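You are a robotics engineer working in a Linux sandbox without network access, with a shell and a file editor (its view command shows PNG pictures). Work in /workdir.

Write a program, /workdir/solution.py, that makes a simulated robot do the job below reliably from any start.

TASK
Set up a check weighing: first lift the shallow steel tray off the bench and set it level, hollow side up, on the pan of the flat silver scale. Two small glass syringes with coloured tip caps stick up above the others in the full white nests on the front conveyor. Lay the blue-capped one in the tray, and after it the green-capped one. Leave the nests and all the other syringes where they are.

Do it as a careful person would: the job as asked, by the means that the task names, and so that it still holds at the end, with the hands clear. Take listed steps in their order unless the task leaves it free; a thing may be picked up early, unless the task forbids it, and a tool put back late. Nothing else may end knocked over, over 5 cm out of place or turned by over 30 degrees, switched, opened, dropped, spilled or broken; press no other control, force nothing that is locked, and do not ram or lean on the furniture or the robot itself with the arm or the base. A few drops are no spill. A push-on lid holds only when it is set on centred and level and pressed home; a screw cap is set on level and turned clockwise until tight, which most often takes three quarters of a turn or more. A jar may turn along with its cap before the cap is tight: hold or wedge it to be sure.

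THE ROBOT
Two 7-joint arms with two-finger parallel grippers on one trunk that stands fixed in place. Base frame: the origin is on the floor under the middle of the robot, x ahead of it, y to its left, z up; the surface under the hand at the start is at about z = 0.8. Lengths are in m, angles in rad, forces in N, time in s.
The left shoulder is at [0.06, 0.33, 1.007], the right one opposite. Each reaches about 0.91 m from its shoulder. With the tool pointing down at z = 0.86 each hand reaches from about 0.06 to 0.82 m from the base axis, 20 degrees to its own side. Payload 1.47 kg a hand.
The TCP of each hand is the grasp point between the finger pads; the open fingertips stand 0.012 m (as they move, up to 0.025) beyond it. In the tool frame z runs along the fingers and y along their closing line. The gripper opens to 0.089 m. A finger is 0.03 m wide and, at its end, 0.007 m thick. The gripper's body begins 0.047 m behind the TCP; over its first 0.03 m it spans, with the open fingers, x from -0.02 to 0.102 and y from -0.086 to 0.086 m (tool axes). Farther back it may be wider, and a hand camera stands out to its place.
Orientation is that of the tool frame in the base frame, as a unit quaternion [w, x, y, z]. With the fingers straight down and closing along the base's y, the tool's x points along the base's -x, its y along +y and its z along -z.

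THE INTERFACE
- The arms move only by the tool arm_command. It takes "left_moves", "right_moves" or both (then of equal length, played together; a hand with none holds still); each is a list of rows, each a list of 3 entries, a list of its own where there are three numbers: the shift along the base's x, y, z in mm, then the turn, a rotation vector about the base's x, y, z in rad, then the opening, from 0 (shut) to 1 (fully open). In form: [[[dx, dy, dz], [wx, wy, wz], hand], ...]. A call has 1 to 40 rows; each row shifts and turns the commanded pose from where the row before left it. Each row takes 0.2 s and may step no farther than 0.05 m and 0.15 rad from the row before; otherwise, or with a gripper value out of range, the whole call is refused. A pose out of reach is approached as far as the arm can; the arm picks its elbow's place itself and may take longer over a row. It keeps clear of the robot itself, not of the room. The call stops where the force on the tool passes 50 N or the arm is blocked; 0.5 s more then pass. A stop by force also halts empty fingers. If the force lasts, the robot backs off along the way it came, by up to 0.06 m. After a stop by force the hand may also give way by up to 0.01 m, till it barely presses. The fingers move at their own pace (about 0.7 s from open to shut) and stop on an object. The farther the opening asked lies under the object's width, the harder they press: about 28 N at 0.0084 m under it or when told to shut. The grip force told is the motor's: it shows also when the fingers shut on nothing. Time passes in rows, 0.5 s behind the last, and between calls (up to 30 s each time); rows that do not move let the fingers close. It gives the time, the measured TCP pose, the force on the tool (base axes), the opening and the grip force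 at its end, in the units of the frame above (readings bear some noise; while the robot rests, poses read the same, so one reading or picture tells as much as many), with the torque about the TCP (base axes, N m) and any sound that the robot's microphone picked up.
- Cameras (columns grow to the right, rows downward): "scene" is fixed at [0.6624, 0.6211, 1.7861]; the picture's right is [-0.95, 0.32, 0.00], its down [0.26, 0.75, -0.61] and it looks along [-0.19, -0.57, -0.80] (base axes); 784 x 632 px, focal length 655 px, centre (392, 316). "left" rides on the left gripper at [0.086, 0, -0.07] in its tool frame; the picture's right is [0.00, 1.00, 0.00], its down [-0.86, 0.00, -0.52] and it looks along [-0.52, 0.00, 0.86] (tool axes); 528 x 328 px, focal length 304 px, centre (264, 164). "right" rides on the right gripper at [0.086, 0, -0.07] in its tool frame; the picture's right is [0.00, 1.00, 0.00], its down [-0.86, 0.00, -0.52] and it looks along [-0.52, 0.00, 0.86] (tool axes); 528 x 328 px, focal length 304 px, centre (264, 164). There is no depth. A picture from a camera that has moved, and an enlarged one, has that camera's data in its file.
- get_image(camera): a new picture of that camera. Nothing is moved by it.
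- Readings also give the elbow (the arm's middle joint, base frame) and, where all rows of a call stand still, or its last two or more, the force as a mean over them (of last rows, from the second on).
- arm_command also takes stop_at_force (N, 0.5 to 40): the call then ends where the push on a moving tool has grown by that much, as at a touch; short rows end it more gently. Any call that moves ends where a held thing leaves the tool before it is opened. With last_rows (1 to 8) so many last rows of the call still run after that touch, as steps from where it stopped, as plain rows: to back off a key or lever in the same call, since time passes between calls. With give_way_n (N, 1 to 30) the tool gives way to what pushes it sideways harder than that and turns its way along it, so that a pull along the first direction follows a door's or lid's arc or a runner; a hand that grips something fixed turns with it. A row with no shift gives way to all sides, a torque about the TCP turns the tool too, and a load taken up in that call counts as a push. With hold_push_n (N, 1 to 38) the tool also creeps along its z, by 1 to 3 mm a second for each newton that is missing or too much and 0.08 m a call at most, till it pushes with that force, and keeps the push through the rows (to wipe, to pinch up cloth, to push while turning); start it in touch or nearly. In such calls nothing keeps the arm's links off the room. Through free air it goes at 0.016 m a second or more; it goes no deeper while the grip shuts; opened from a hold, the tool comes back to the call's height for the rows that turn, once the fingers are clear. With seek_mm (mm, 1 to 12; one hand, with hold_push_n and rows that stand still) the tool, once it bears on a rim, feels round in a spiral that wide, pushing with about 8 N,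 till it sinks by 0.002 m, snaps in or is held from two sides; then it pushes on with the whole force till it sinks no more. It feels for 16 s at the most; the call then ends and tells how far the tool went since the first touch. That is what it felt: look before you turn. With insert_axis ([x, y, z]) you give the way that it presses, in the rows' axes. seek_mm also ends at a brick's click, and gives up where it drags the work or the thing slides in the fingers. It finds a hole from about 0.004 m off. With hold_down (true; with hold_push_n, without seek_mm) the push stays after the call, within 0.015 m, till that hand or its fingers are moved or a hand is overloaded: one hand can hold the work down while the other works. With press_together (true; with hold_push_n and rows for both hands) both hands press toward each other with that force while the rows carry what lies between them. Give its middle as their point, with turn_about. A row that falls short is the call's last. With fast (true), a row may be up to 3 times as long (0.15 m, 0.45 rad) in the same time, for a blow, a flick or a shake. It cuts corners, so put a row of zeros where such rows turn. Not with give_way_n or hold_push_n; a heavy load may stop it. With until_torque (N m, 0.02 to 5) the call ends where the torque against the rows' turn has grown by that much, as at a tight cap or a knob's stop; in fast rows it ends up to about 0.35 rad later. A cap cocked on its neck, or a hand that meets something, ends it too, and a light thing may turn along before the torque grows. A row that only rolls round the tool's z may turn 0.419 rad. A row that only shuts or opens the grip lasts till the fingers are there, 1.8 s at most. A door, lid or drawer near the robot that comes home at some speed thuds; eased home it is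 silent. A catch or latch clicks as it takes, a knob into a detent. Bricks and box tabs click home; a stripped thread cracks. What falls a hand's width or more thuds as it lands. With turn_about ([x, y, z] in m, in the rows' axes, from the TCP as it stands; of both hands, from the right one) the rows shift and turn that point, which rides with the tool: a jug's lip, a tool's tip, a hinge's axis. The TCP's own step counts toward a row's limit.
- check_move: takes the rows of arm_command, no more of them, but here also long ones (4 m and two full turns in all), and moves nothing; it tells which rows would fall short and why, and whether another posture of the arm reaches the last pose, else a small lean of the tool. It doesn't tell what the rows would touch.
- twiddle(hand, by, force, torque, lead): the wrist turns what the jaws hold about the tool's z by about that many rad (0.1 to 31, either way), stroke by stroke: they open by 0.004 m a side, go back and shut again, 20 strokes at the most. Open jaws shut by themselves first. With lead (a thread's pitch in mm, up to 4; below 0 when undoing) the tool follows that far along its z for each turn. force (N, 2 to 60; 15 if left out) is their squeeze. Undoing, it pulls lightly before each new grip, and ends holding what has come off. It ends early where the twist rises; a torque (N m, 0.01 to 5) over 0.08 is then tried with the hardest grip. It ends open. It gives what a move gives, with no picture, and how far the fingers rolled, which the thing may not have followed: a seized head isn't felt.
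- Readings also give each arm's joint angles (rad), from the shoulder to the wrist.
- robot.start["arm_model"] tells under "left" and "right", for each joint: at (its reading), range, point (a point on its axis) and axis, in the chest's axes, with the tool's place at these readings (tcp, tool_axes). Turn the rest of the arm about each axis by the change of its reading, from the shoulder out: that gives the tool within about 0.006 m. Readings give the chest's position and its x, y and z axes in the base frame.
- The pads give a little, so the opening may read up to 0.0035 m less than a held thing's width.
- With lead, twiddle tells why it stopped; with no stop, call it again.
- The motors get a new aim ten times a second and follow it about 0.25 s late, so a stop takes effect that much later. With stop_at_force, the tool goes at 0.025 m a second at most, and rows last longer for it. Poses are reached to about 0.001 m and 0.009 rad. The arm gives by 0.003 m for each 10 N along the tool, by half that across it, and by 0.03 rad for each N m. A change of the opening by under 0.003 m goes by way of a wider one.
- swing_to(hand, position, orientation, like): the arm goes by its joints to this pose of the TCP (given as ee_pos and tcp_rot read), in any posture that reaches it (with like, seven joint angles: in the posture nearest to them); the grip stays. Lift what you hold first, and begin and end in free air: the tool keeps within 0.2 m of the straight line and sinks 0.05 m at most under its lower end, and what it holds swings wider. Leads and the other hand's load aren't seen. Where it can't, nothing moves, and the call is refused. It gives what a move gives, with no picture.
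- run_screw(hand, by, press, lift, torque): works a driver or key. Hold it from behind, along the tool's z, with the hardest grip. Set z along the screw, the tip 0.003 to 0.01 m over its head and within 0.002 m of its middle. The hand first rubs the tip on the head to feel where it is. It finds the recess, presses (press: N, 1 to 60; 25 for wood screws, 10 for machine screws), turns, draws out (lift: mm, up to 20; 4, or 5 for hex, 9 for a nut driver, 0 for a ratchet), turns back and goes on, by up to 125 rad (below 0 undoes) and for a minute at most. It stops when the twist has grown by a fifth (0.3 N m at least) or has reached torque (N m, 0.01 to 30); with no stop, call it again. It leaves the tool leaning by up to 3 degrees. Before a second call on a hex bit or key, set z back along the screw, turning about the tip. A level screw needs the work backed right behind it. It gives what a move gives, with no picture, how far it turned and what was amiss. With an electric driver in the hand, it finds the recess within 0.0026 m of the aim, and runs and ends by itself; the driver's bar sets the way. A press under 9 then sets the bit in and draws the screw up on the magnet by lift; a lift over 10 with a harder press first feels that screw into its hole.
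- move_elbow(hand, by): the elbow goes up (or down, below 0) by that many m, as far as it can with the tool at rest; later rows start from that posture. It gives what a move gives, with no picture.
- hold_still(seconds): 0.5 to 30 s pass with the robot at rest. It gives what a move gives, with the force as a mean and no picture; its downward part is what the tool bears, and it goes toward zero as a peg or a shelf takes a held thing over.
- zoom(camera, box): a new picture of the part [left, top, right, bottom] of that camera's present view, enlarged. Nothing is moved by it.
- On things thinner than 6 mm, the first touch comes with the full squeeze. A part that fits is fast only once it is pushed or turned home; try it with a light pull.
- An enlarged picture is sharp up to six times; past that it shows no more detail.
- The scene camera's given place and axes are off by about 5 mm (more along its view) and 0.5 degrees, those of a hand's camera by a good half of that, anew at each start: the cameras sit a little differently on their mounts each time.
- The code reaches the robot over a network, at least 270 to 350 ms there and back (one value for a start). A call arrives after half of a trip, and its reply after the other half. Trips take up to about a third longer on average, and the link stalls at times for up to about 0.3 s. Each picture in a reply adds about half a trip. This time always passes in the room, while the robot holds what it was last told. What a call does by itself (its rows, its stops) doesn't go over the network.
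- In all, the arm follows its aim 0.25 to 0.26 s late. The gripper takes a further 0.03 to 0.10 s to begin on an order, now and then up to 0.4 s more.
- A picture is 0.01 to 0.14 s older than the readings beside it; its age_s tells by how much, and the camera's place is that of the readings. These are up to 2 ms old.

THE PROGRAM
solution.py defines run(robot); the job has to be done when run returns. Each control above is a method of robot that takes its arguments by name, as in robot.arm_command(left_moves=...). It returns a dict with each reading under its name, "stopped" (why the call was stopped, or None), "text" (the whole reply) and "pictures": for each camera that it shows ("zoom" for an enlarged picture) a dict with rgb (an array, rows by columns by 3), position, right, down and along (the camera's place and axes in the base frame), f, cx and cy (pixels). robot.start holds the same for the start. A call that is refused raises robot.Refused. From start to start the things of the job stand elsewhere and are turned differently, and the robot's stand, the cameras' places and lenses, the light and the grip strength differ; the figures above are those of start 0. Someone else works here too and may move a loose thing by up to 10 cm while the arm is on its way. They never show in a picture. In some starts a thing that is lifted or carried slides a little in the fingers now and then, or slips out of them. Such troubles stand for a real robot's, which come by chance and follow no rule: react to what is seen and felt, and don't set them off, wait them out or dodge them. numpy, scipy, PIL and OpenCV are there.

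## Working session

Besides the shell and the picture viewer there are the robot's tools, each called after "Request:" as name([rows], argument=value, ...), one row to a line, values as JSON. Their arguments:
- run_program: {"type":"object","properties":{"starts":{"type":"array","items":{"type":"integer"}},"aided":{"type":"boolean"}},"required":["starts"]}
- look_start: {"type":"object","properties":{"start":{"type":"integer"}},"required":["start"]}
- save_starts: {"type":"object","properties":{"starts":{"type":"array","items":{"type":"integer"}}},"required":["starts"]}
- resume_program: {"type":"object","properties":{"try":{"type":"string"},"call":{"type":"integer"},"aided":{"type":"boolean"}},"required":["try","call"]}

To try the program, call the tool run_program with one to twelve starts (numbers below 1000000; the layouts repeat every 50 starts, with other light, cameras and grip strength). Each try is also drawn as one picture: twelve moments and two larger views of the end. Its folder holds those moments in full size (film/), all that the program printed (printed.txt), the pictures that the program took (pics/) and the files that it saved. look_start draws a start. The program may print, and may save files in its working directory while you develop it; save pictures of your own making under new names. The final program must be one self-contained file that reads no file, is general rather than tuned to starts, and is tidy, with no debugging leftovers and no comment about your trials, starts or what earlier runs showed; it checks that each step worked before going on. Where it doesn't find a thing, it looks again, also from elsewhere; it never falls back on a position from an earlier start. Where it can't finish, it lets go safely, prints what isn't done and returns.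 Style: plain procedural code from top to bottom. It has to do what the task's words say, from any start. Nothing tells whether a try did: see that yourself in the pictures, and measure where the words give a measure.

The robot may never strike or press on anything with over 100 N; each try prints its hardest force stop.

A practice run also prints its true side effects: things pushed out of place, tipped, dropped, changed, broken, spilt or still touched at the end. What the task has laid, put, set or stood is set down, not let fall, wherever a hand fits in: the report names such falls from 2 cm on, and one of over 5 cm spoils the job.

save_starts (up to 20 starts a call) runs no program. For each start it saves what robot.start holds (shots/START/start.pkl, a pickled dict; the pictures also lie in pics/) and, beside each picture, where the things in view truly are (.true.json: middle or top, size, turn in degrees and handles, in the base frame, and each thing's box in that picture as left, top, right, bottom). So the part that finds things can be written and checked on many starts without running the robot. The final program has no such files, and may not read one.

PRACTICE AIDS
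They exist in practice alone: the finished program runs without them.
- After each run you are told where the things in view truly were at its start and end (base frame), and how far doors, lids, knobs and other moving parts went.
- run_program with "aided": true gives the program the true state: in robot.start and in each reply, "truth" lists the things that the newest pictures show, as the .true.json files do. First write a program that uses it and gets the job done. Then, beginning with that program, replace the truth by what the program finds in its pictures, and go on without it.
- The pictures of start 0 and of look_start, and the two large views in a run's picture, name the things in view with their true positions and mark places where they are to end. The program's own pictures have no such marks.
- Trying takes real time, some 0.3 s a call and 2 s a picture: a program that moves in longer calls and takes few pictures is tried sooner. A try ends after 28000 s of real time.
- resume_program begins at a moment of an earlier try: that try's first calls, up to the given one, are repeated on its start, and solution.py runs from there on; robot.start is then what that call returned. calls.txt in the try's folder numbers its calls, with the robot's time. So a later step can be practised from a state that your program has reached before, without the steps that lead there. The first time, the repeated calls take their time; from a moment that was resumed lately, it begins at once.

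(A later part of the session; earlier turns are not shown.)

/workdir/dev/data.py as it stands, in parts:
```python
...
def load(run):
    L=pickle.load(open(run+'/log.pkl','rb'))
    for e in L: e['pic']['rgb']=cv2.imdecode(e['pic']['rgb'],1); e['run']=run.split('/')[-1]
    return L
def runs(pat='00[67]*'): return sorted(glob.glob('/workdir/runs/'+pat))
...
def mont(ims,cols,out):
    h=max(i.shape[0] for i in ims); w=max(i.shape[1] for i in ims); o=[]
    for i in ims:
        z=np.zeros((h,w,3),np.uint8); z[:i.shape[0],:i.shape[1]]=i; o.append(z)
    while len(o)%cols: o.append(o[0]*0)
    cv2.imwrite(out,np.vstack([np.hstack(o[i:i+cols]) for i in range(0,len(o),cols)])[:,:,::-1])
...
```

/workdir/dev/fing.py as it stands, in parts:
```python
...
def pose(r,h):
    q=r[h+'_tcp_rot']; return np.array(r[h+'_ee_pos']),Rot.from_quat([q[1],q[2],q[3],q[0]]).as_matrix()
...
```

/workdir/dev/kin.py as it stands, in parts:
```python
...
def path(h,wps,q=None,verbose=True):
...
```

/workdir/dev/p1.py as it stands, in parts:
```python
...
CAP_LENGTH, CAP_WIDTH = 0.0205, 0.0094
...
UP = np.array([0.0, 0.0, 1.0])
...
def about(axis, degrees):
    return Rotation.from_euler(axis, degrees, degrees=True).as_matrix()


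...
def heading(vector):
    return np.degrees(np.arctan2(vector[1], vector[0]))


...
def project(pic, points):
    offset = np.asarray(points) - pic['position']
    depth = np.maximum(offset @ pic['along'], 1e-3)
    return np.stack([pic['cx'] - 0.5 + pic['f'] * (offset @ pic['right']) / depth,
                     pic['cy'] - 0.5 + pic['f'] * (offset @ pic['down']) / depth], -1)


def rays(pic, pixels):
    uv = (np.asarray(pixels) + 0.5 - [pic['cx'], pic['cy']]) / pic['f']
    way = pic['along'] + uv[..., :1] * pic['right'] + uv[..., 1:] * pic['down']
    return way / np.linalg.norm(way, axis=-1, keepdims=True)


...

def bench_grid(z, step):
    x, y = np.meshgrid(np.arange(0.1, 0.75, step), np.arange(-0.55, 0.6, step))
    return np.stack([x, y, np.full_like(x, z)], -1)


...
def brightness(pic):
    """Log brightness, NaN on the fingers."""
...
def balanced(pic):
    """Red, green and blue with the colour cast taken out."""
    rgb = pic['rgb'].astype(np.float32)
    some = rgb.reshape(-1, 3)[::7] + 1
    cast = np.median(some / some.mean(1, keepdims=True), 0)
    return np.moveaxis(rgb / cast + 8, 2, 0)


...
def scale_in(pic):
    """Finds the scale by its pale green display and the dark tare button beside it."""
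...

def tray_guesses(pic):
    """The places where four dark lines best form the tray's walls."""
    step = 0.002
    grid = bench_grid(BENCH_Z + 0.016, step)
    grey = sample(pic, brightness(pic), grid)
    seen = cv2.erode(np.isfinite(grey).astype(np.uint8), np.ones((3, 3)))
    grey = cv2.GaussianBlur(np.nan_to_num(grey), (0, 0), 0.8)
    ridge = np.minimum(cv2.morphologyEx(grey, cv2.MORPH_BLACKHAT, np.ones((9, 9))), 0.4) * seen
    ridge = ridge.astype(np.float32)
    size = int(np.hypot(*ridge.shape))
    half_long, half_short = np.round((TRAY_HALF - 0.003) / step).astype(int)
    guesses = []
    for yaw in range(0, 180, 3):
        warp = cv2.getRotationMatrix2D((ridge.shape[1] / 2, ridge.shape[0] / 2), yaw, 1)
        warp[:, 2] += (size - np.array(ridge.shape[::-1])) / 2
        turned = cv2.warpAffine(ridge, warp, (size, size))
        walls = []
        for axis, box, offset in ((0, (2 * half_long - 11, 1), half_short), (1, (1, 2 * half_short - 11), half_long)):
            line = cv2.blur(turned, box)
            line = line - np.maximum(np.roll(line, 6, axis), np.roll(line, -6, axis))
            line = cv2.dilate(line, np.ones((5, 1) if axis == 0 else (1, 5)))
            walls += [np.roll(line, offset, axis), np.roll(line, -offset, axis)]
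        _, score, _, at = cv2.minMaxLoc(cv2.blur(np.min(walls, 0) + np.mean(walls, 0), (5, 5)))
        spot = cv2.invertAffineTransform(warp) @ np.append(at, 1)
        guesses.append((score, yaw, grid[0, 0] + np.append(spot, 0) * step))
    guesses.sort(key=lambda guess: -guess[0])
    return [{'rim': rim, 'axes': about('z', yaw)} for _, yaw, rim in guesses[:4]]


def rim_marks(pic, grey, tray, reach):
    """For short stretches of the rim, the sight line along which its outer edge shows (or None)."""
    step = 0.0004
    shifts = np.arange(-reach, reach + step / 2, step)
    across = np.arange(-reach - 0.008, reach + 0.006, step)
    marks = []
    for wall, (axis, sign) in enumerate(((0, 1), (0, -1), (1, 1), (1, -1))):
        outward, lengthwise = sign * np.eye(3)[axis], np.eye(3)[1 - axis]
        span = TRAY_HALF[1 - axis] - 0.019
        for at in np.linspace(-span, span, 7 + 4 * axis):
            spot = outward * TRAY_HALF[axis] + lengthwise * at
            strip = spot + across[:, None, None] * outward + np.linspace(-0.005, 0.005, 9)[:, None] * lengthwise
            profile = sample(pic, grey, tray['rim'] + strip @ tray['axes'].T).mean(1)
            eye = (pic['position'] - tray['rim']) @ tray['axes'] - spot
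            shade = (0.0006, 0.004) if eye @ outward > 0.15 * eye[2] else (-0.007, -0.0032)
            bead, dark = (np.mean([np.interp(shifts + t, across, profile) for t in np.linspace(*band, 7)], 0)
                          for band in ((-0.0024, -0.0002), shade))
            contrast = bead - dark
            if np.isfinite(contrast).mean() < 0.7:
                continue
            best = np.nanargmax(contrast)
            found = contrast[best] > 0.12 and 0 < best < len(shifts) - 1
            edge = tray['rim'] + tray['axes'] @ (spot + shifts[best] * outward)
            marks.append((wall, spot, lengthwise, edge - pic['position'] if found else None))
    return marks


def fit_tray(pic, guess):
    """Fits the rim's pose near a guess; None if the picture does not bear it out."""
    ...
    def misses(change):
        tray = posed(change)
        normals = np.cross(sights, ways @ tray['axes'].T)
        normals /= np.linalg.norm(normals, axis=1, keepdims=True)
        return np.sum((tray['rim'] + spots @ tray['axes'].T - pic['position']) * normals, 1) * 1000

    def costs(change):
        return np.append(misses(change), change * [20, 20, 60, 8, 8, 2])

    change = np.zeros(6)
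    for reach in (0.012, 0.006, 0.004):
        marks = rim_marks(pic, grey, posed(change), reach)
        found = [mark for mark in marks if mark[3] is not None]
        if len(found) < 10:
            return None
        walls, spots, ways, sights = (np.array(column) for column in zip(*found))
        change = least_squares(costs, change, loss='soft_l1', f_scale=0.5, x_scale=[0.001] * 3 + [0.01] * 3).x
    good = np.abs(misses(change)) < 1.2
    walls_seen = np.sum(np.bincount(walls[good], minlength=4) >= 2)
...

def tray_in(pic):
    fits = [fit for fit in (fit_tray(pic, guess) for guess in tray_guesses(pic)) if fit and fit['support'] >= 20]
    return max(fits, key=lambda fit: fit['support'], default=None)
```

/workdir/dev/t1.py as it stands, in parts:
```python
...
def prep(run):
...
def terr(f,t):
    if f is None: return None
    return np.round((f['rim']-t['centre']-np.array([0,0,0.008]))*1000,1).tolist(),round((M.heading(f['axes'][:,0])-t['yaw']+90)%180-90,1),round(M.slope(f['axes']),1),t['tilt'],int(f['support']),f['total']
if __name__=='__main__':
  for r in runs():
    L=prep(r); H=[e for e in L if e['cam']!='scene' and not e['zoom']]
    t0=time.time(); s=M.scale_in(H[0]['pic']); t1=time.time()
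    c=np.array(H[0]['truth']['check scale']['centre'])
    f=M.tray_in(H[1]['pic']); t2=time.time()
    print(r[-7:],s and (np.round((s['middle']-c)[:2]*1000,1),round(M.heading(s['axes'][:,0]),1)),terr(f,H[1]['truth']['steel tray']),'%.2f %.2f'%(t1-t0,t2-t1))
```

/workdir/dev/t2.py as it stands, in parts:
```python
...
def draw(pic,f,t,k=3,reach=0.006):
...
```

View /tmp/a.png

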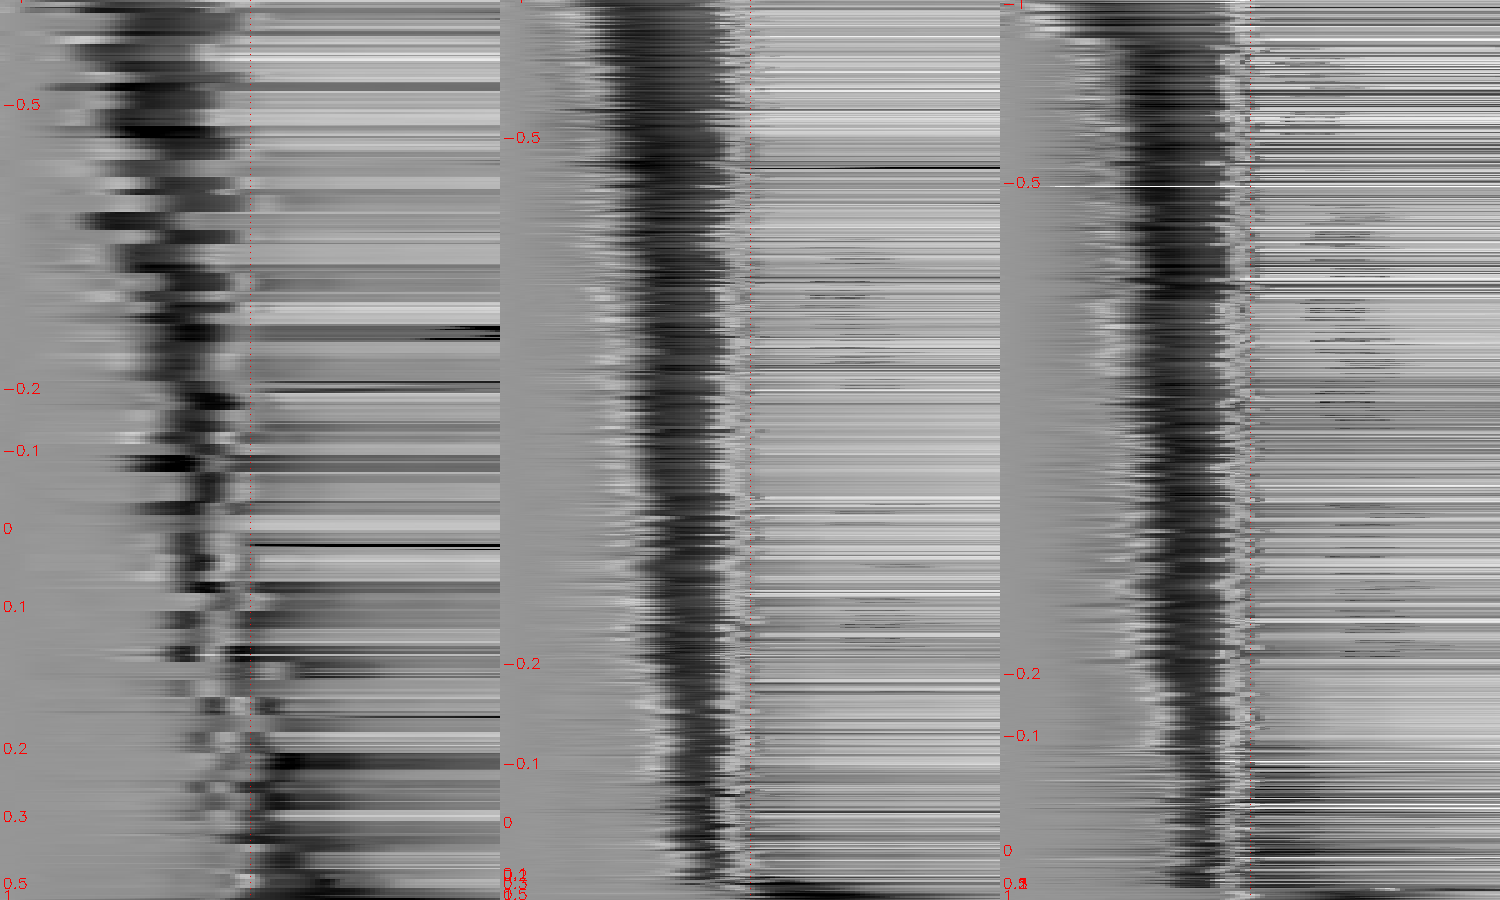

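```bash
cd /workdir; python3 - <<'E'
s=open('dev/p1.py').read()
s=s.replace('''def bench_grid(z, step):
    x, y = np.meshgrid(np.arange(0.1, 0.75, step), np.arange(-0.55, 0.6, step))
    return np.stack([x, y, np.full_like(x, z)], -1)
''','''def level_grid(pic, z, step):
    """A square of points at height z around the place where the camera looks."""
    height = pic['position'][2] - z
    middle = pic['position'] - pic['along'] * height / pic['along'][2]
    x, y = np.meshgrid(*[np.arange(-0.85 * height, 0.85 * height, step)] * 2)
    return middle + np.stack([x, y, np.zeros_like(x)], -1)
''').replace('bench_grid(','level_grid(pic, ')
s=s.replace('''            shade = (0.0006, 0.004) if eye @ outward > 0.15 * eye[2] else (-0.007, -0.0032)
            bead, dark = (np.mean([np.interp(shifts + t, across, profile) for t in np.linspace(*band, 7)], 0)
                          for band in ((-0.0024, -0.0002), shade))
            contrast = bead - dark
''','''            slant = eye @ outward / eye[2]
            bands = (-np.clip(0.0058 - 0.006 * slant, 0.0048, 0.008), -0.003), (-0.0024, -0.0002), (0.0006, 0.004)
            inside, bead, outside = (np.mean([np.interp(shifts + t, across, profile) for t in np.linspace(*band, 7)], 0)
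                                     for band in bands)
            share = np.interp(slant, (0, 0.15, 0.6), (0, 0.4, 1))
            contrast = bead - (1 - share) * inside - share * outside
''')
s=s.replace('''    guesses.sort(key=lambda guess: -guess[0])
    return [{'rim': rim, 'axes': about('z', yaw)} for _, yaw, rim in guesses[:4]]
''','''    score, yaw, rim = max(guesses, key=lambda guess: guess[0])
    return {'rim': rim, 'axes': about('z', yaw), 'score': score}
''').replace('def tray_guesses','def guess_tray')
s=s.replace('''    def costs(change):
        return np.append(misses(change), change * [20, 20, 60, 8, 8, 2])
''','''    def costs(change):
        return np.append(misses(change), change * [20, 20, 60 * stiffness, 8 * stiffness, 8 * stiffness, 2])
''').replace("for reach in (0.012, 0.006, 0.004):","for reach, stiffness in ((0.012, 8), (0.008, 1), (0.004, 1)):")
s=s[:s.index('def tray_in')]
open('dev/p1.py','w').write(s)
s=open('dev/t1.py').read()
s=s[:s.index("if __name__")]+'''
if __name__=='__main__':
  rng=np.random.default_rng(0)
  for r in runs():
    L=prep(r); H=[e for e in L if e['cam']!='scene' and not e['zoom']]
    t0=time.time(); s=M.scale_in(H[0]['pic']); t1=time.time()
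    c=np.array(H[0]['truth']['check scale']['centre'])
    g=M.guess_tray(H[1]['pic']); f=M.fit_tray(H[1]['pic'],g); t2=time.time()
    print(r[-7:],s and (np.round((s['middle']-c)[:2]*1000,1),round(M.heading(s['axes'][:,0]),1)),terr(f,H[1]['truth']['steel tray']),'%.2f %.2f'%(t1-t0,t2-t1),'score %.2f, on scale view %.2f'%(g['score'],M.guess_tray(H[0]['pic'])['score']))
    if len(sys.argv)>1:
      for e in H[2:]:
        t=e['truth'].get('steel tray'); 
        if not t or e['read'][e['cam']+'_ee_pos'][0]>0.62 or e['pic']['along'][2]>-0.6: continue
        g=dict(rim=np.array(t['centre'])+[0,0,0.008]+rng.normal(0,0.003,3)*[1,1,.3],axes=M.about('z',t['yaw']+rng.normal(0,1.5)))
        print('    ',e['n'],e['cam'],np.round(e['read'][e['cam']+'_ee_pos'][2],2),terr(M.fit_tray(e['pic'],g),t))
'''
open('dev/t1.py','w').write(s)
E
python3 dev/t1.py | sed 's/np.float64//g';  python3 dev/t1.py 1 | sed 's/np.float64//g' > /tmp/o.txt; head -75 /tmp/o.txt
```

```text
_start0 (array([0.4, 0.6]), (0.5)) ([-1.5, 0.7, 0.7], (-0.5), (0.5), 0, 36, 36) 0.08 1.10 score 0.62, on scale view 0.09
_start1 (array([-0.7,  1. ]), (1.1)) ([-1.2, 0.7, -0.8], (0.2), (0.1), 0, 36, 36) 0.08 0.97 score 0.70, on scale view 0.17
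_start2 (array([-3.2,  0.5]), (0.5)) ([1.5, -1.6, -0.2], (0.1), (0.2), 0, 36, 36) 0.07 0.93 score 0.56, on scale view 0.49
_start7 (array([ 1.2, -0.8]), (-0.5)) ([1.5, 0.3, -0.5], (-0.0), (1.0), 0, 25, 25) 0.06 1.15 score 0.37, on scale view 0.19
start11 (array([ 0.7, -1. ]), (-0.5)) ([0.6, 0.8, 1.0], (0.3), (0.3), 0, 36, 36) 0.06 0.86 score 0.66, on scale view 0.08
start14 (array([-0. ,  0.3]), (0.0)) ([-1.0, 0.9, -1.0], (-0.1), (1.1), 0, 36, 36) 0.05 0.98 score 0.48, on scale view 0.35
start15 (array([-0.9,  1.1]), (0.5)) ([0.0, -1.5, 3.0], (0.2), (1.1), 0, 36, 36) 0.06 0.93 score 0.55, on scale view 0.09
start21 (array([0.1, 0.6]), (-0.5)) ([1.0, -0.9, -0.3], (0.4), (0.1), 0, 24, 24) 0.06 0.91 score 0.26, on scale view 0.21
start28 (array([0.3, 0.9]), (0.0)) ([0.2, -1.1, 1.9], (0.0), (0.9), 0, 36, 36) 0.07 1.08 score 0.62, on scale view 0.10
_start3 (array([-0.9, -0.3]), (0.0)) ([-1.8, 0.9, -0.3], (0.3), (0.4), 0, 36, 36) 0.07 0.96 score 0.48, on scale view 0.19
start32 (array([-1. ,  1.7]), (0.5)) ([3.7, -1.0, -1.7], (0.4), (0.6), 0, 20, 21) 0.07 1.25 score 0.30, on scale view 0.17
start34 (array([-0.8, -0.1]), (0.0)) ([-0.5, -1.5, -0.2], (-0.2), (0.2), 0, 35, 35) 0.06 0.91 score 0.61, on scale view 0.23
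_start4 (array([-0.4, -0.2]), (0.5)) ([-2.4, -2.0, -0.2], (-0.4), (0.5), 0, 36, 36) 0.06 0.98 score 0.64, on scale view 0.06
_start9 (array([-0.9,  0.6]), (0.1)) ([-1.0, -0.7, 0.2], (0.1), (0.1), 0, 36, 36) 0.06 0.96 score 0.57, on scale view 0.24
_start0 (array([0.4, 0.6]), (0.5)) ([-1.5, 0.7, 0.7], (-0.5), (0.5), 0, 36, 36) 0.08 1.01 score 0.62, on scale view 0.09
     8 left 0.97 ([-0.9, -0.7, 1.4], (-0.4), (0.2), 0, 25, 25)
     10 left 0.86 None
     12 left 0.83 None
     15 left 0.83 None
     18 left 0.87 None
     20 left 0.87 None
     24 left 0.85 None
     28 left 1.01 ([-0.9, -0.5, 1.3], (-0.1), (0.8), 0, 36, 36)
     33 right 1.12 None
     50 right 0.97 None
     52 right 0.89 ([0.1, 0.2, 1.3], (0.3), (0.3), 0, 24, 24)
     54 right 0.85 None
     57 right 0.91 ([0.2, 0.1, 1.2], (0.4), (0.3), 0, 20, 20)
     59 right 0.96 ([-0.3, 0.4, 0.4], (0.5), (0.0), 0, 33, 33)
     60 right 0.96 ([-0.4, 0.3, 0.3], (0.5), (0.4), 0, 33, 33)
     65 left 1.12 None
     82 left 0.97 None
     84 left 0.89 ([-0.3, -0.6, 2.0], (0.5), (0.8), 0, 22, 24)
     86 left 0.85 None
     89 left 0.91 ([-0.6, -1.3, 2.8], (0.9), (2.2), 0, 20, 20)
     91 left 0.96 ([-0.3, -0.1, 1.4], (0.1), (0.5), 0, 30, 30)
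     92 left 0.96 ([-0.4, -0.1, 1.2], (0.1), (0.2), 0, 30, 30)
_start1 (array([-0.7,  1. ]), (1.1)) ([-1.2, 0.7, -0.8], (0.2), (0.1), 0, 36, 36) 0.06 0.93 score 0.70, on scale view 0.17
     8 left 0.97 ([0.7, -3.1, 1.8], (0.3), (0.8), 0, 25, 25)
     10 left 0.86 None
     12 left 0.83 None
     15 left 0.83 None
     18 left 0.87 None
     20 left 0.87 None
     24 left 0.85 None
     28 left 1.01 ([-0.7, -1.3, 1.2], (-0.1), (0.5), 0, 36, 36)
     33 right 1.12 None
     50 right 0.97 None
     52 right 0.89 ([0.3, -0.6, 1.0], (0.1), (0.3), 0, 22, 22)
     54 right 0.85 None
     57 right 0.91 ([0.2, -0.5, 1.5], (0.4), (0.4), 0, 20, 20)
     59 right 0.96 ([-0.1, -0.3, 0.8], (0.3), (0.1), 0, 34, 34)
     60 right 0.96 ([-0.2, -0.4, 0.5], (0.4), (0.6), 0, 34, 34)
     65 left 1.12 None
     82 left 0.97 None
     84 left 0.89 ([0.5, -1.6, 1.3], (0.3), (0.2), 0, 22, 24)
     86 left 0.85 None
     89 left 0.91 ([0.1, -1.9, 1.3], (0.3), (0.5), 0, 19, 19)
     91 left 0.96 ([-0.0, -1.3, 1.1], (0.2), (0.5), 0, 30, 30)
     92 left 0.96 ([-0.2, -1.3, 0.8], (0.2), (0.1), 0, 30, 30)
_start2 (array([-3.2,  0.5]), (0.5)) ([1.5, -1.6, -0.2], (0.1), (0.2), 0, 36, 36) 0.06 0.90 score 0.56, on scale view 0.49
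     8 left 0.97 ([1.1, 0.7, -1.1], (0.1), (1.5), 0, 24, 24)
     10 left 0.86 None
     12 left 0.83 None
     15 left 0.83 None
     18 left 0.87 None
     20 left 0.87 None
     24 left 0.85 None
     28 left 1.01 ([0.3, 0.3, 0.8], (0.0), (0.2), 0, 36, 36)
     33 right 1.12 None
     50 right 0.97 None
     52 right 0.89 ([0.4, 1.0, 1.5], (0.1), (0.4), 0, 24, 24)
     54 right 0.85 None
     57 right 0.91 ([-0.6, 0.8, 1.4], (-0.4), (0.0), 0, 20, 20)
     59 right 0.96 ([-1.2, 1.3, 1.1], (-0.4), (0.4), 0, 32, 32)
     60 right 0.96 ([-1.1, 1.3, 1.1], (-0.4), (0.5), 0, 32, 32)
     65 left 1.12 None
     82 left 0.97 None
     84 left 0.89 ([-0.8, 0.2, 0.6], (0.1), (1.1), 0, 22, 22)
     86 left 0.85 None
     89 left 0.91 ([-0.6, -0.4, 1.0], (0.1), (1.3), 0, 20, 20)
     91 left 0.96 ([-0.5, -0.1, 0.5], (-0.3), (0.1), 0, 29, 29)
     92 left 0.96 ([-0.5, 0.0, 0.5], (-0.4), (0.3), 0, 29, 29)
_start7 (array([ 1.2, -0.8]), (-0.5)) ([1.5, 0.3, -0.5], (-0.0), (1.0), 0, 25, 25) 0.06 0.82 score 0.37, on scale view 0.19
     8 left 0.97 ([-0.7, 0.1, 3.4], (-0.0), (2.6), 0, 25, 25)
     10 left 0.86 None
     12 left 0.83 None
     15 left 0.83 None
     18 left 0.87 None
```

```bash
cd /workdir; cat > dev/t4.py <<'E'
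from t2 import *
ims=[]
for r in runs()[:3]:
    L=prep(r); H=[e for e in L if e['cam']!='scene' and not e['zoom']]
    for e in (H[2],H[3],H[4],H[7]):
        t=e['truth']['steel tray']
        im,c=draw(e['pic'],dict(rim=np.array(t['centre'])+[0,0,0.008],axes=M.about('z',t['yaw'])),t,k=1,reach=0.004); ims.append(im)
mont(ims,4,'/tmp/a.png')
E
python3 dev/t4.py
```

```text
(no output)
```

View /tmp/a.png

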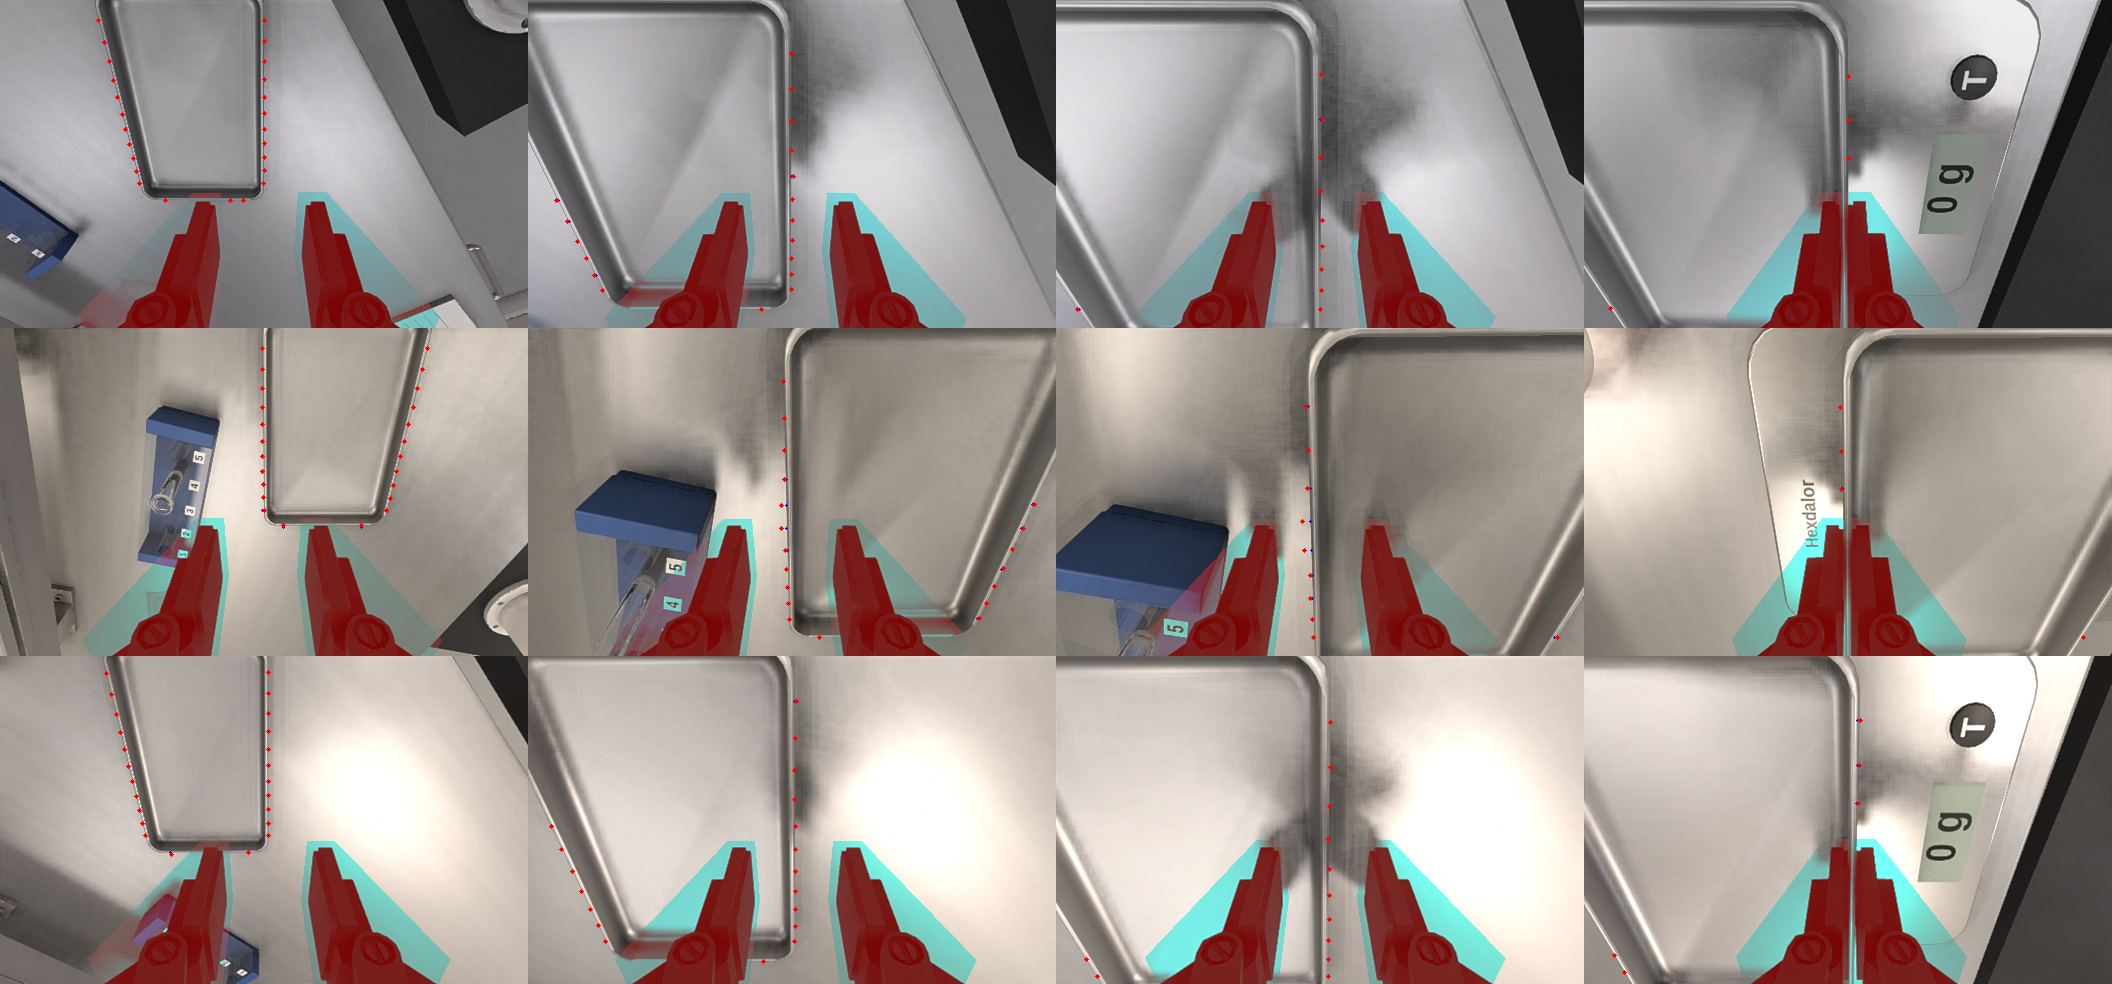

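```bash
cd /workdir; cat > /tmp/v.py <<'E'
import sys; sys.path.insert(0,'/workdir/dev')
from t1 import *
for r in runs():
    L=load(r); out=[]
    for e in L:
        if e['cam']=='left' and not e['zoom'] and 0.001<e['read']['left_grip_width']<0.006 and 'steel tray' in e['truth']:
            p,R=pose(e['read'],'left'); t=e['truth']['steel tray']
            out.append('%s y%.0f t%d'%(np.round(R.T@(t['centre']-p)*1000).astype(int),(t['yaw']-M.heading(R[:,0])+90)%180-90,t['tilt']))
    print(r[-7:],' | '.join(out))
    out=[]
    for h,c in(('right','blue'),('left','green')):
      for e in L:
        if e['cam']==h and not e['zoom'] and 0.008<e['read'][h+'_grip_width']<0.013 and c+' capped syringe' in e['truth']:
            p,R=pose(e['read'],h); t=e['truth'][c+' capped syringe']
            out.append('%s t%d'%(np.round(R.T@(t['centre']-p)*1000).astype(int),t['tilt']))
    print('      ',' '.join(out))
E
python3 /tmp/v.py; grep -h -c MOVED runs/007*/log.txt | tr '\n' ' '; grep -h -c SLIP runs/007*/log.txt | tr '\n' ' '
```

```text
_start0 [  0 -53  22] y0 t0 | [  0 -53  22] y0 t1 | [ -1 -54  22] y0 t1 | [ -1 -53  22] y0 t0
       [-3  0 22] t1 [-4  0 22] t1 [-3  0 22] t36 [-3  0 22] t83 [-3  0 23] t83 [-4  1 22] t0 [-4  0 22] t0 [-4  0 22] t34 [-3  0 21] t82 [-3  0 21] t82
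_start1 [-1 53 21] y0 t0 | [-1 53 22] y0 t1 | [-2 53 21] y0 t1 | [-1 54 21] y0 t0
       [-4  0 23] t0 [-4  0 24] t0 [-4  0 23] t35 [-4  0 24] t82 [-4  0 23] t82 [-5  0 23] t0 [-5  0 23] t0 [-5  0 24] t35 [-5  0 24] t82 [-5  0 23] t82
_start2 [  0 -54  21] y0 t0 | [  0 -54  22] y0 t1 | [  0 -53  22] y-0 t1 | [  0 -53  22] y-0 t0
       [-4  0 22] t0 [-4  0 21] t0 [-5  0 22] t35 [-3  0 22] t82 [-4  0 22] t82 [-3  0 22] t1 [-3  0 22] t1 [-3  0 22] t36 [-2  1 22] t83 [-3  0 22] t83
_start7 [  0 -53  22] y0 t0 | [  0 -54  22] y0 t1 | [  1 -53  22] y0 t0 | [  1 -53  22] y0 t0
       [-3  0 23] t0 [-3  1 23] t0 [-4  0 23] t35 [-3  0 22] t82 [-3  0 23] t82 [-3 -1 23] t0 [-3  0 23] t0 [-3  0 23] t35 [-3  0 23] t82 [-3  0 23] t82
start11 [  1 -54  23] y0 t0 | [  2 -54  23] y-0 t1 | [  1 -54  24] y0 t1 | [  1 -53  23] y0 t0
       [-4  0 23] t0 [-4  0 23] t0 [-3  0 23] t35 [-4  0 23] t82 [-3  0 23] t82 [-3  0 23] t7 [-3  0 23] t7 [-2  0 23] t42 [-2  0 23] t89 [-2  0 22] t89
start14 [  0 -54  22] y0 t0 | [  0 -53  23] y0 t1 | [  0 -52  32] y0 t4 | [  0 -54  29] y0 t0
       [-1  0 21] t3 [-2  0 22] t3 [-2  0 21] t38 [-2  0 21] t85 [-2  0 22] t85 [-4  0 26] t0 [-5  0 26] t0 [-4  0 25] t35 [-3  0 26] t82 [-4  0 26] t82
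start15 [ -1 -54  22] y-0 t0 | [ -1 -54  22] y-0 t1 | [ -1 -53  23] y0 t1 | [  0 -53  22] y0 t0
       [-4  0 22] t0 [-3  0 23] t0 [-4  1 22] t35 [-4  0 22] t82 [-4  0 23] t82 [-4 -1 23] t1 [-3  1 23] t0 [-4  0 23] t35 [-4  1 23] t82 [-3  1 23] t82
start21 [  0 -53  23] y0 t0 | [  0 -53  23] y0 t1 | [  0 -53  23] y0 t1 | [  1 -53  23] y0 t0
       [-3  0 25] t1 [-4  0 25] t1 [-3 -1 25] t36 [-3  0 25] t83 [-3  0 25] t83 [-2  0 22] t0 [-3  0 22] t0 [-4  0 23] t35 [-3  0 22] t82 [-3  0 22] t82
start28 [-1 54 22] y-0 t0 | [-1 53 22] y-0 t1 | [ 2 54 21] y0 t0 | [ 3 53 22] y0 t1 | [ 1 53 23] y-0 t0 | [ 1 53 23] y-0 t1 | [ 2 54 23] y0 t1 | [ 1 54 23] y0 t0
       [-3  0 23] t1 [-2  0 23] t1 [-3  0 22] t36 [-2  0 23] t82 [-3  0 23] t82 [-3  0 23] t1 [-3  0 24] t0 [-3  0 26] t35 [-3 -1 26] t82 [-3  0 26] t82
_start3 [-1 54 22] y-0 t0 | [-1 53 22] y-0 t1 | [-2 53 23] y-0 t1 | [-1 53 22] y-0 t0
       [-4  0 23] t0 [-4  0 23] t0 [-4  0 23] t35 [-4  0 24] t82 [-4  0 23] t82 [-4  0 23] t0 [-4  0 23] t0 [-5  0 23] t35 [-4  0 23] t82 [-4  0 23] t82
start32 [ 0 53 21] y0 t0 | [ 0 53 22] y0 t1 | [-1 53 22] y-0 t1 | [-1 53 21] y-0 t0
       [-4  0 23] t0 [-4  0 22] t0 [-3  0 22] t35 [-3  0 22] t82 [-4  0 22] t82 [-3  0 23] t0 [-3  0 24] t0 [-3 -1 24] t35 [-3  0 23] t82 [-3  0 23] t82
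start34 [-1 53 22] y0 t0 | [-1 53 22] y0 t1 | [-1 53 22] y-0 t1 | [-1 53 22] y-0 t0
       [-3  0 22] t0 [-3  0 22] t0 [-3  1 22] t35 [-3  0 22] t82 [-3  0 22] t82 [-4  0 23] t1 [-3  0 23] t1 [-4  0 23] t35 [-3  0 24] t82 [-4  0 24] t82
_start4 [ 0 54 21] y-0 t0 | [ 0 54 21] y-0 t0 | [ 0 53 22] y-0 t1 | [ 1 53 21] y0 t0 | [ 1 53 22] y0 t1 | [ 1 54 22] y-0 t1 | [ 0 53 21] y-0 t0
       [-4  0 23] t0 [-4  0 23] t0 [-5  0 23] t35 [-4  0 24] t82 [-5  0 24] t83 [-3  0 23] t0 [-4  0 23] t0 [-4  0 23] t35 [-4  0 23] t82 [-3  1 23] t82
_start9 [  0 -54  22] y-0 t0 | [  0 -54  23] y0 t1 | [  1 -54  23] y-0 t1 | [  1 -53  22] y-0 t0
       [-3  0 23] t1 [-3  0 23] t1 [-3  0 22] t36 [-3  0 23] t82 [-3  0 23] t82 [-2  0 23] t3 [-3  1 23] t3 [-2  0 23] t38 [-2  0 24] t85 [-2  0 24] t85
0 0 1 0 1 0 0 0 0 0 0 0 0 0 2 0 0 0 2 0 
```

```bash
cd /workdir; python3 - <<'E'
s=open('dev/p1.py').read()
s=s.rstrip('\n')+'''


def tray_stayed(pic, tray):
    """Whether the part of the rim that shows in a close view is where it was."""
    marks = rim_marks(pic, brightness(pic), tray, 0.0045)
    return len(marks) >= 5 and np.mean([mark[3] is not None for mark in marks]) > 0.75


# ---------------------------------------------------------------- the caps

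def colour_mask(pic, colour):
    red, green, blue = balanced(pic)
    if colour == 'blue':
        return (blue > 1.12 * green) & (green > 0.95 * red) & (red < 0.72 * blue)
    return (green > 1.1 * blue) & (red < 0.77 * green)


def cap_sightings(pic, colour):
    """The compact patches of a colour, each with its middle and its spread in pixels."""
    gap = np.ones((3, 3) if pic['f'] < 500 else (7, 7))
    mask = cv2.morphologyEx(colour_mask(pic, colour).astype(np.uint8), cv2.MORPH_CLOSE, gap)
    count, labels, boxes, middles = cv2.connectedComponentsWithStats(mask)
    sightings = []
    for label in range(1, count):
        left, top, width, height, area = boxes[label]
        if area < 20 or min(left, top, mask.shape[1] - left - width, mask.shape[0] - top - height) < 1:
            continue
        spread = np.cov(np.nonzero(labels[top:top + height, left:left + width] == label)[::-1])
        if area > 8.5 * np.sqrt(max(np.linalg.det(spread), 0)):
            sightings.append({'pic': pic, 'pixel': middles[label], 'spread': spread})
    return sightings


def cap_from(sightings):
    """The cap's middle and axis from several sightings; None if they do not agree on a thing of its size."""
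    eyes = np.array([seen['pic']['position'] for seen in sightings])
    ways = np.array([rays(seen['pic'], seen['pixel']) for seen in sightings])
    across = np.eye(3) - ways[:, :, None] * ways[:, None, :]
    middle = np.linalg.lstsq(np.vstack(across), np.einsum('nij,nj->ni', across, eyes).ravel(), rcond=None)[0]
    ranges = np.sum((middle - eyes) * ways, 1)
    misses = np.linalg.norm(np.einsum('nij,nj->ni', across, middle - eyes), axis=1)
    if ranges.min() < 0.05 or np.any(misses > 0.0015 + 0.006 * ranges):
        return None

    def misfit(axis):
        total = 0
        for seen in sightings:
            pic = seen['pic']
            scale = (project(pic, middle + np.eye(3) * 0.001) - project(pic, middle)).T / 0.001
            model = scale @ (CAP_WIDTH ** 2 * np.eye(3) + (CAP_LENGTH ** 2 - CAP_WIDTH ** 2) * np.outer(axis, axis))
            ratios = np.linalg.eigvals(np.linalg.solve(model @ scale.T / 12, seen['spread'])).real
            total += np.sum(np.log(np.maximum(ratios, 1e-6)) ** 2)
        return np.sqrt(total / len(sightings))

    axis = min([UP] + [about('z', yaw)[:, 0] for yaw in range(0, 180, 3)], key=misfit)
    if misfit(axis) > 0.9:
        return None
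    return {'middle': middle, 'axis': axis, 'standing': axis[2] > 0.5, 'misfit': misfit(axis),'miss':misses.max(),'up':misfit(UP)}
'''
open('dev/p1.py','w').write(s)
E
cat > dev/t5.py <<'E'
from t1 import *
import itertools
for r in runs():
    L=prep(r); out=[]
    for e in L:
        t=e['truth'].get('steel tray')
        if e['cam']=='left' and t and 0.82<e['read']['left_ee_pos'][2]<0.865 and e['read']['left_grip_width']>0.03:
            g=dict(rim=np.array(t['centre'])+[0,0,0.008],axes=M.about('z',t['yaw']))
            out.append(str(int(M.tray_stayed(e['pic'],g)))+''.join(str(int(M.tray_stayed(e['pic'],dict(g,rim=g['rim']+g['axes']@d)))) for d in ([0,.007,0],[0,-.007,0],[0.07,0,0],[-.07,0,0],[0,0.02,0],[0,-0.02,0])))
    print(r[-7:],out)
    for h,c in(('right','blue'),('left','green')):
        n=c+' capped syringe'
        st=[e for e in L if e['cam']==h and n in e['truth'] and e['truth'][n]['centre'][2]==0.948 and e['read'][h+'_ee_pos'][0]>0.54 and e['read'][h+'_grip_width']>0.02 and e['pic']['along'][0]>0.5]
        ly=[e for e in L if e['cam']==h and n in e['truth'] and e['truth'][n]['centre'][2]<0.83 and e['read'][h+'_grip_width']>0.02]
        for A,B in ((st[0],st[1]),(st[0],st[3]),(ly[0],ly[-1])):
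            t=B['truth'][n]; a=M.cap_sightings(A['pic'],c); b=M.cap_sightings(B['pic'],c)
            caps=[k for k in (M.cap_from(p) for p in itertools.product(a,b)) if k]
            print('    ',c[0],len(a),len(b),[(np.round((k['middle']-t['centre'])*1000).astype(int).tolist(),bool(k['standing']),int(M.heading(k['axis'])),'%.2f %.2f %.1f'%(k['misfit'],k['up'],k['miss']*1000)) for k in caps])
E
python3 dev/t5.py
```

```text
_start0 ['1000000', '1000000']
     b 3 1 [([-3, 0, -20], True, 0, '0.32 0.32 0.1')]
     b 3 1 [([-3, 0, -19], True, 0, '0.34 0.34 0.1')]
     b 1 1 [([-1, 22, -5], False, 92, '0.08 1.60 0.3')]
     g 1 2 [([-2, 0, -21], True, 0, '0.37 0.37 0.1')]
     g 1 1 [([-3, 1, -21], True, 0, '0.35 0.35 0.3')]
     g 1 1 [([0, -22, -3], False, 89, '0.09 1.57 0.1')]
_start1 ['1000000', '1000000']
     b 3 1 [([-2, 0, -20], True, 0, '0.32 0.32 0.2')]
     b 3 1 [([-4, 0, -19], True, 0, '0.32 0.32 0.4')]
     b 1 1 [([-1, 22, -3], False, 89, '0.10 1.57 0.1')]
     g 1 2 [([0, 0, -24], True, 0, '0.33 0.33 0.4')]
     g 1 1 [([-1, 0, -22], True, 0, '0.35 0.35 0.7')]
     g 1 1 [([-1, -23, -3], False, 89, '0.12 1.56 0.2')]
_start2 ['1000000', '1000000']
     b 2 1 [([-4, 0, -21], True, 0, '0.37 0.37 0.5')]
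     b 2 1 [([-5, 0, -20], True, 0, '0.37 0.37 0.7')]
     b 1 1 [([-1, 23, -7], False, 89, '0.12 1.62 0.2')]
     g 1 2 [([-1, 0, -20], True, 0, '0.30 0.30 0.6')]
     g 1 1 [([-1, 0, -20], True, 0, '0.33 0.33 0.4')]
     g 1 1 [([-1, -22, -4], False, 89, '0.14 1.56 0.0')]
_start7 ['1000000', '1000000']
     b 2 1 [([1, -1, -22], True, 0, '0.40 0.40 0.5')]
     b 2 1 [([0, -1, -21], True, 0, '0.39 0.39 0.7')]
     b 1 1 [([-2, 22, 3], False, 92, '0.14 1.51 0.3')]
     g 1 2 [([1, 0, -22], True, 0, '0.32 0.32 0.5')]
     g 1 1 [([1, 0, -21], True, 0, '0.34 0.34 0.2')]
     g 1 1 [([0, -21, 1], False, 89, '0.09 1.53 0.0')]
start11 ['1100000', '1100000']
     b 3 1 [([-2, 1, -20], True, 0, '0.33 0.33 0.3')]
     b 3 1 [([-4, 1, -19], True, 0, '0.35 0.35 0.1')]
     b 1 1 [([0, 23, -6], False, 89, '0.08 1.56 0.1')]
     g 1 2 []
     g 1 1 []
     g 1 1 [([-1, -21, -2], False, 89, '0.09 1.56 0.2')]
start14 ['1000000', '1000000']
     b 2 1 [([0, 0, -22], True, 0, '0.39 0.39 0.3')]
     b 2 1 [([-1, 0, -21], True, 0, '0.38 0.38 0.0')]
     b 1 1 [([0, 22, -1], False, 89, '0.08 1.55 0.0')]
     g 1 2 [([2, 1, -24], True, 0, '0.38 0.38 0.3')]
     g 1 1 [([2, 1, -24], True, 0, '0.42 0.42 0.6')]
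     g 1 1 [([0, -22, -4], False, 89, '0.17 1.53 0.0')]
start15 ['1010010', '1000000', '1000000']
     b 2 1 [([-1, 0, -22], True, 0, '0.30 0.30 0.2')]
     b 2 1 [([-2, 0, -21], True, 0, '0.31 0.31 0.3')]
     b 1 1 [([-1, 22, -3], False, 89, '0.07 1.57 0.1')]
     g 1 2 [([-1, 0, -22], True, 0, '0.40 0.40 0.1')]
     g 1 1 [([-1, 0, -22], True, 0, '0.36 0.36 0.0')]
     g 1 1 [([-2, -22, -2], False, 87, '0.16 1.49 0.1')]
start21 ['1000000', '1000000']
     b 2 1 [([1, 0, -22], True, 0, '0.36 0.36 0.1')]
     b 2 1 [([0, 0, -21], True, 0, '0.35 0.35 0.0')]
     b 1 1 [([0, 22, 0], False, 92, '0.09 1.53 0.2')]
     g 1 2 [([0, 0, -21], True, 0, '0.28 0.28 0.7')]
     g 1 1 [([-1, 0, -21], True, 0, '0.29 0.29 0.3')]
     g 1 1 [([0, -22, -5], False, 89, '0.10 1.57 0.2')]
start28 ['0000000', '1100000', '1000000', '1000000', '1000000', '1000000', '1000000']
     b 4 1 [([-1, 1, -21], True, 0, '0.28 0.28 0.6')]
     b 4 2 [([-1, 1, -20], True, 0, '0.33 0.33 0.3')]
     b 1 1 [([-1, 22, -5], False, 92, '0.09 1.59 0.1')]
     g 1 1 [([0, 0, -22], True, 0, '0.43 0.43 0.3')]
     g 1 1 [([-1, 0, -21], True, 0, '0.46 0.46 0.0')]
     g 1 1 [([0, -22, -1], False, 89, '0.10 1.53 0.1')]
_start3 ['1000000', '1000000']
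     b 2 1 [([-3, 0, -21], True, 0, '0.34 0.34 0.2')]
     b 2 1 [([-4, 0, -20], True, 0, '0.34 0.34 0.4')]
     b 1 1 [([-1, 23, -6], False, 89, '0.11 1.59 0.2')]
     g 1 2 [([-1, 1, -23], True, 0, '0.34 0.34 0.2')]
     g 1 1 [([-2, 1, -22], True, 0, '0.38 0.38 0.6')]
     g 1 1 [([-1, -22, -7], False, 89, '0.14 1.59 0.2')]
start32 ['1000000', '1000000']
     b 2 1 [([-6, 3, -18], True, 0, '0.39 0.39 0.2')]
     b 2 1 [([-7, 3, -17], True, 0, '0.38 0.38 0.4')]
     b 1 1 [([1, 23, -7], False, 89, '0.10 1.61 0.0')]
     g 2 2 []
     g 2 1 []
     g 1 1 [([-1, -22, -2], False, 87, '0.12 1.52 0.1')]
start34 ['1000000', '1010000']
     b 3 1 [([-5, 1, -19], True, 0, '0.38 0.38 0.1')]
     b 3 1 [([-7, 2, -18], True, 0, '0.38 0.38 0.2')]
     b 1 1 [([0, 23, -4], False, 89, '0.09 1.59 0.2')]
     g 1 2 [([0, -1, -22], True, 0, '0.41 0.41 0.5')]
     g 1 1 [([0, -1, -21], True, 0, '0.42 0.42 0.2')]
     g 1 1 [([0, -23, -4], False, 89, '0.13 1.55 0.2')]
_start4 ['1000000', '1000000', '1000000', '1000000', '1000000', '1000000']
     b 2 1 [([0, -1, -22], True, 0, '0.35 0.35 0.2')]
     b 2 1 [([-1, 0, -21], True, 0, '0.36 0.36 0.3')]
     b 1 1 [([-1, 22, -1], False, 92, '0.11 1.54 0.2')]
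     g 1 2 [([-4, -1, -21], True, 0, '0.25 0.25 0.3')]
     g 1 1 [([-6, -1, -20], True, 0, '0.31 0.31 0.3')]
     g 1 1 [([0, -23, -7], False, 89, '0.10 1.60 0.0')]
_start9 ['1100000', '1000000']
     b 3 1 [([-2, 1, -20], True, 0, '0.30 0.30 0.2')]
     b 3 1 [([-3, 1, -20], True, 0, '0.31 0.31 0.2')]
     b 1 1 [([-1, 23, -5], False, 92, '0.08 1.59 0.1')]
     g 1 2 [([0, 0, -22], True, 0, '0.39 0.39 0.2')]
     g 1 1 [([0, 0, -22], True, 0, '0.41 0.41 0.0')]
     g 1 1 [([0, -22, -5], False, 89, '0.15 1.58 0.0')]
```

```bash
cd /workdir; cat > dev/t6.py <<'E'
from t1 import *
ims=[]
for r in runs():
    if r.split('start')[1] not in ('11','32','28','0'): continue
    L=prep(r)
    for h,c in(('left','green'),):
        n=c+' capped syringe'
        st=[e for e in L if e['cam']==h and n in e['truth'] and e['truth'][n]['centre'][2]==0.948 and e['read'][h+'_ee_pos'][0]>0.54 and e['read'][h+'_grip_width']>0.02 and e['pic']['along'][0]>0.5]
        for e in (st[0],st[1],st[3]):
            p=e['pic']; P=np.array(e['truth'][n]['centre'])-[0,0,.022]; u=M.project(p,P); z=(P-p['position'])@p['along']; s=0.025*p['f']/z
            A=np.array([[100/s,0,100-u[0]*100/s],[0,100/s,100-u[1]*100/s]])
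            m=M.colour_mask(p,c).astype(np.uint8)*255
            ims+= [cv2.warpAffine(p['rgb'],A,(200,200),flags=cv2.INTER_NEAREST),cv2.warpAffine(np.dstack([m]*3),A,(200,200),flags=cv2.INTER_NEAREST)]
            R,G,B=M.balanced(p); y,x=np.round(u[::-1]).astype(int)
            print(r[-7:],[round(float(k[y-1:y+2,x-1:x+2].mean())) for k in (R,G,B)],p['rgb'][y,x],[(np.round(k['pixel']-u,1),np.round(np.sqrt(12*np.linalg.eigvalsh(k['spread']))*z/p['f']*1000,1)) for k in M.cap_sightings(p,c)])
mont(ims,6,'/tmp/a.png')
E
python3 dev/t6.py
```

```text
_start0 [69, 121, 84] [ 61 112  77] [(array([ 0.3, -0.8]), array([ 8.4, 18.8]))]
_start0 [61, 108, 75] [54 99 68] [(array([ 1.1, -0.6]), array([ 8. , 20.7])), (array([-215.6,  177.1]), array([ 9.5, 12.9]))]
_start0 [62, 108, 75] [53 97 66] [(array([2.2, 0.8]), array([ 8.7, 21.8]))]
start11 [60, 78, 65] [35 52 45] [(array([ 2.2, -3.4]), array([ 7.7, 10.6]))]
start11 [73, 132, 91] [ 63 124  89] [(array([0.8, 1. ]), array([ 8.7, 21.8])), (array([-202.9,  184.5]), array([ 9.1, 12.9]))]
start11 [75, 132, 92] [ 65 125  90] [(array([1.6, 3.6]), array([ 9.1, 22.4]))]
start28 [68, 117, 82] [ 59 110  72] [(array([-0.1,  0.3]), array([ 7.2, 19. ]))]
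start28 [59, 107, 73] [ 55 102  66] [(array([ 0.5, -0.1]), array([ 8.5, 20.1]))]
start28 [63, 112, 78] [ 56 104  68] [(array([1.2, 1.9]), array([ 8.7, 21.7]))]
start32 [43, 44, 43] [47 49 50] [(array([390.4, -67.9]), array([ 8.5, 13.1])), (array([ 2.1, -3.8]), array([5.8, 6.9]))]
start32 [61, 111, 76] [ 54 106  75] [(array([0.5, 0.8]), array([ 8.1, 21.2])), (array([-194.3,  185.3]), array([ 9.1, 12.5]))]
start32 [55, 100, 69] [46 94 65] [(array([0.6, 3.7]), array([ 8.6, 21.7]))]
```

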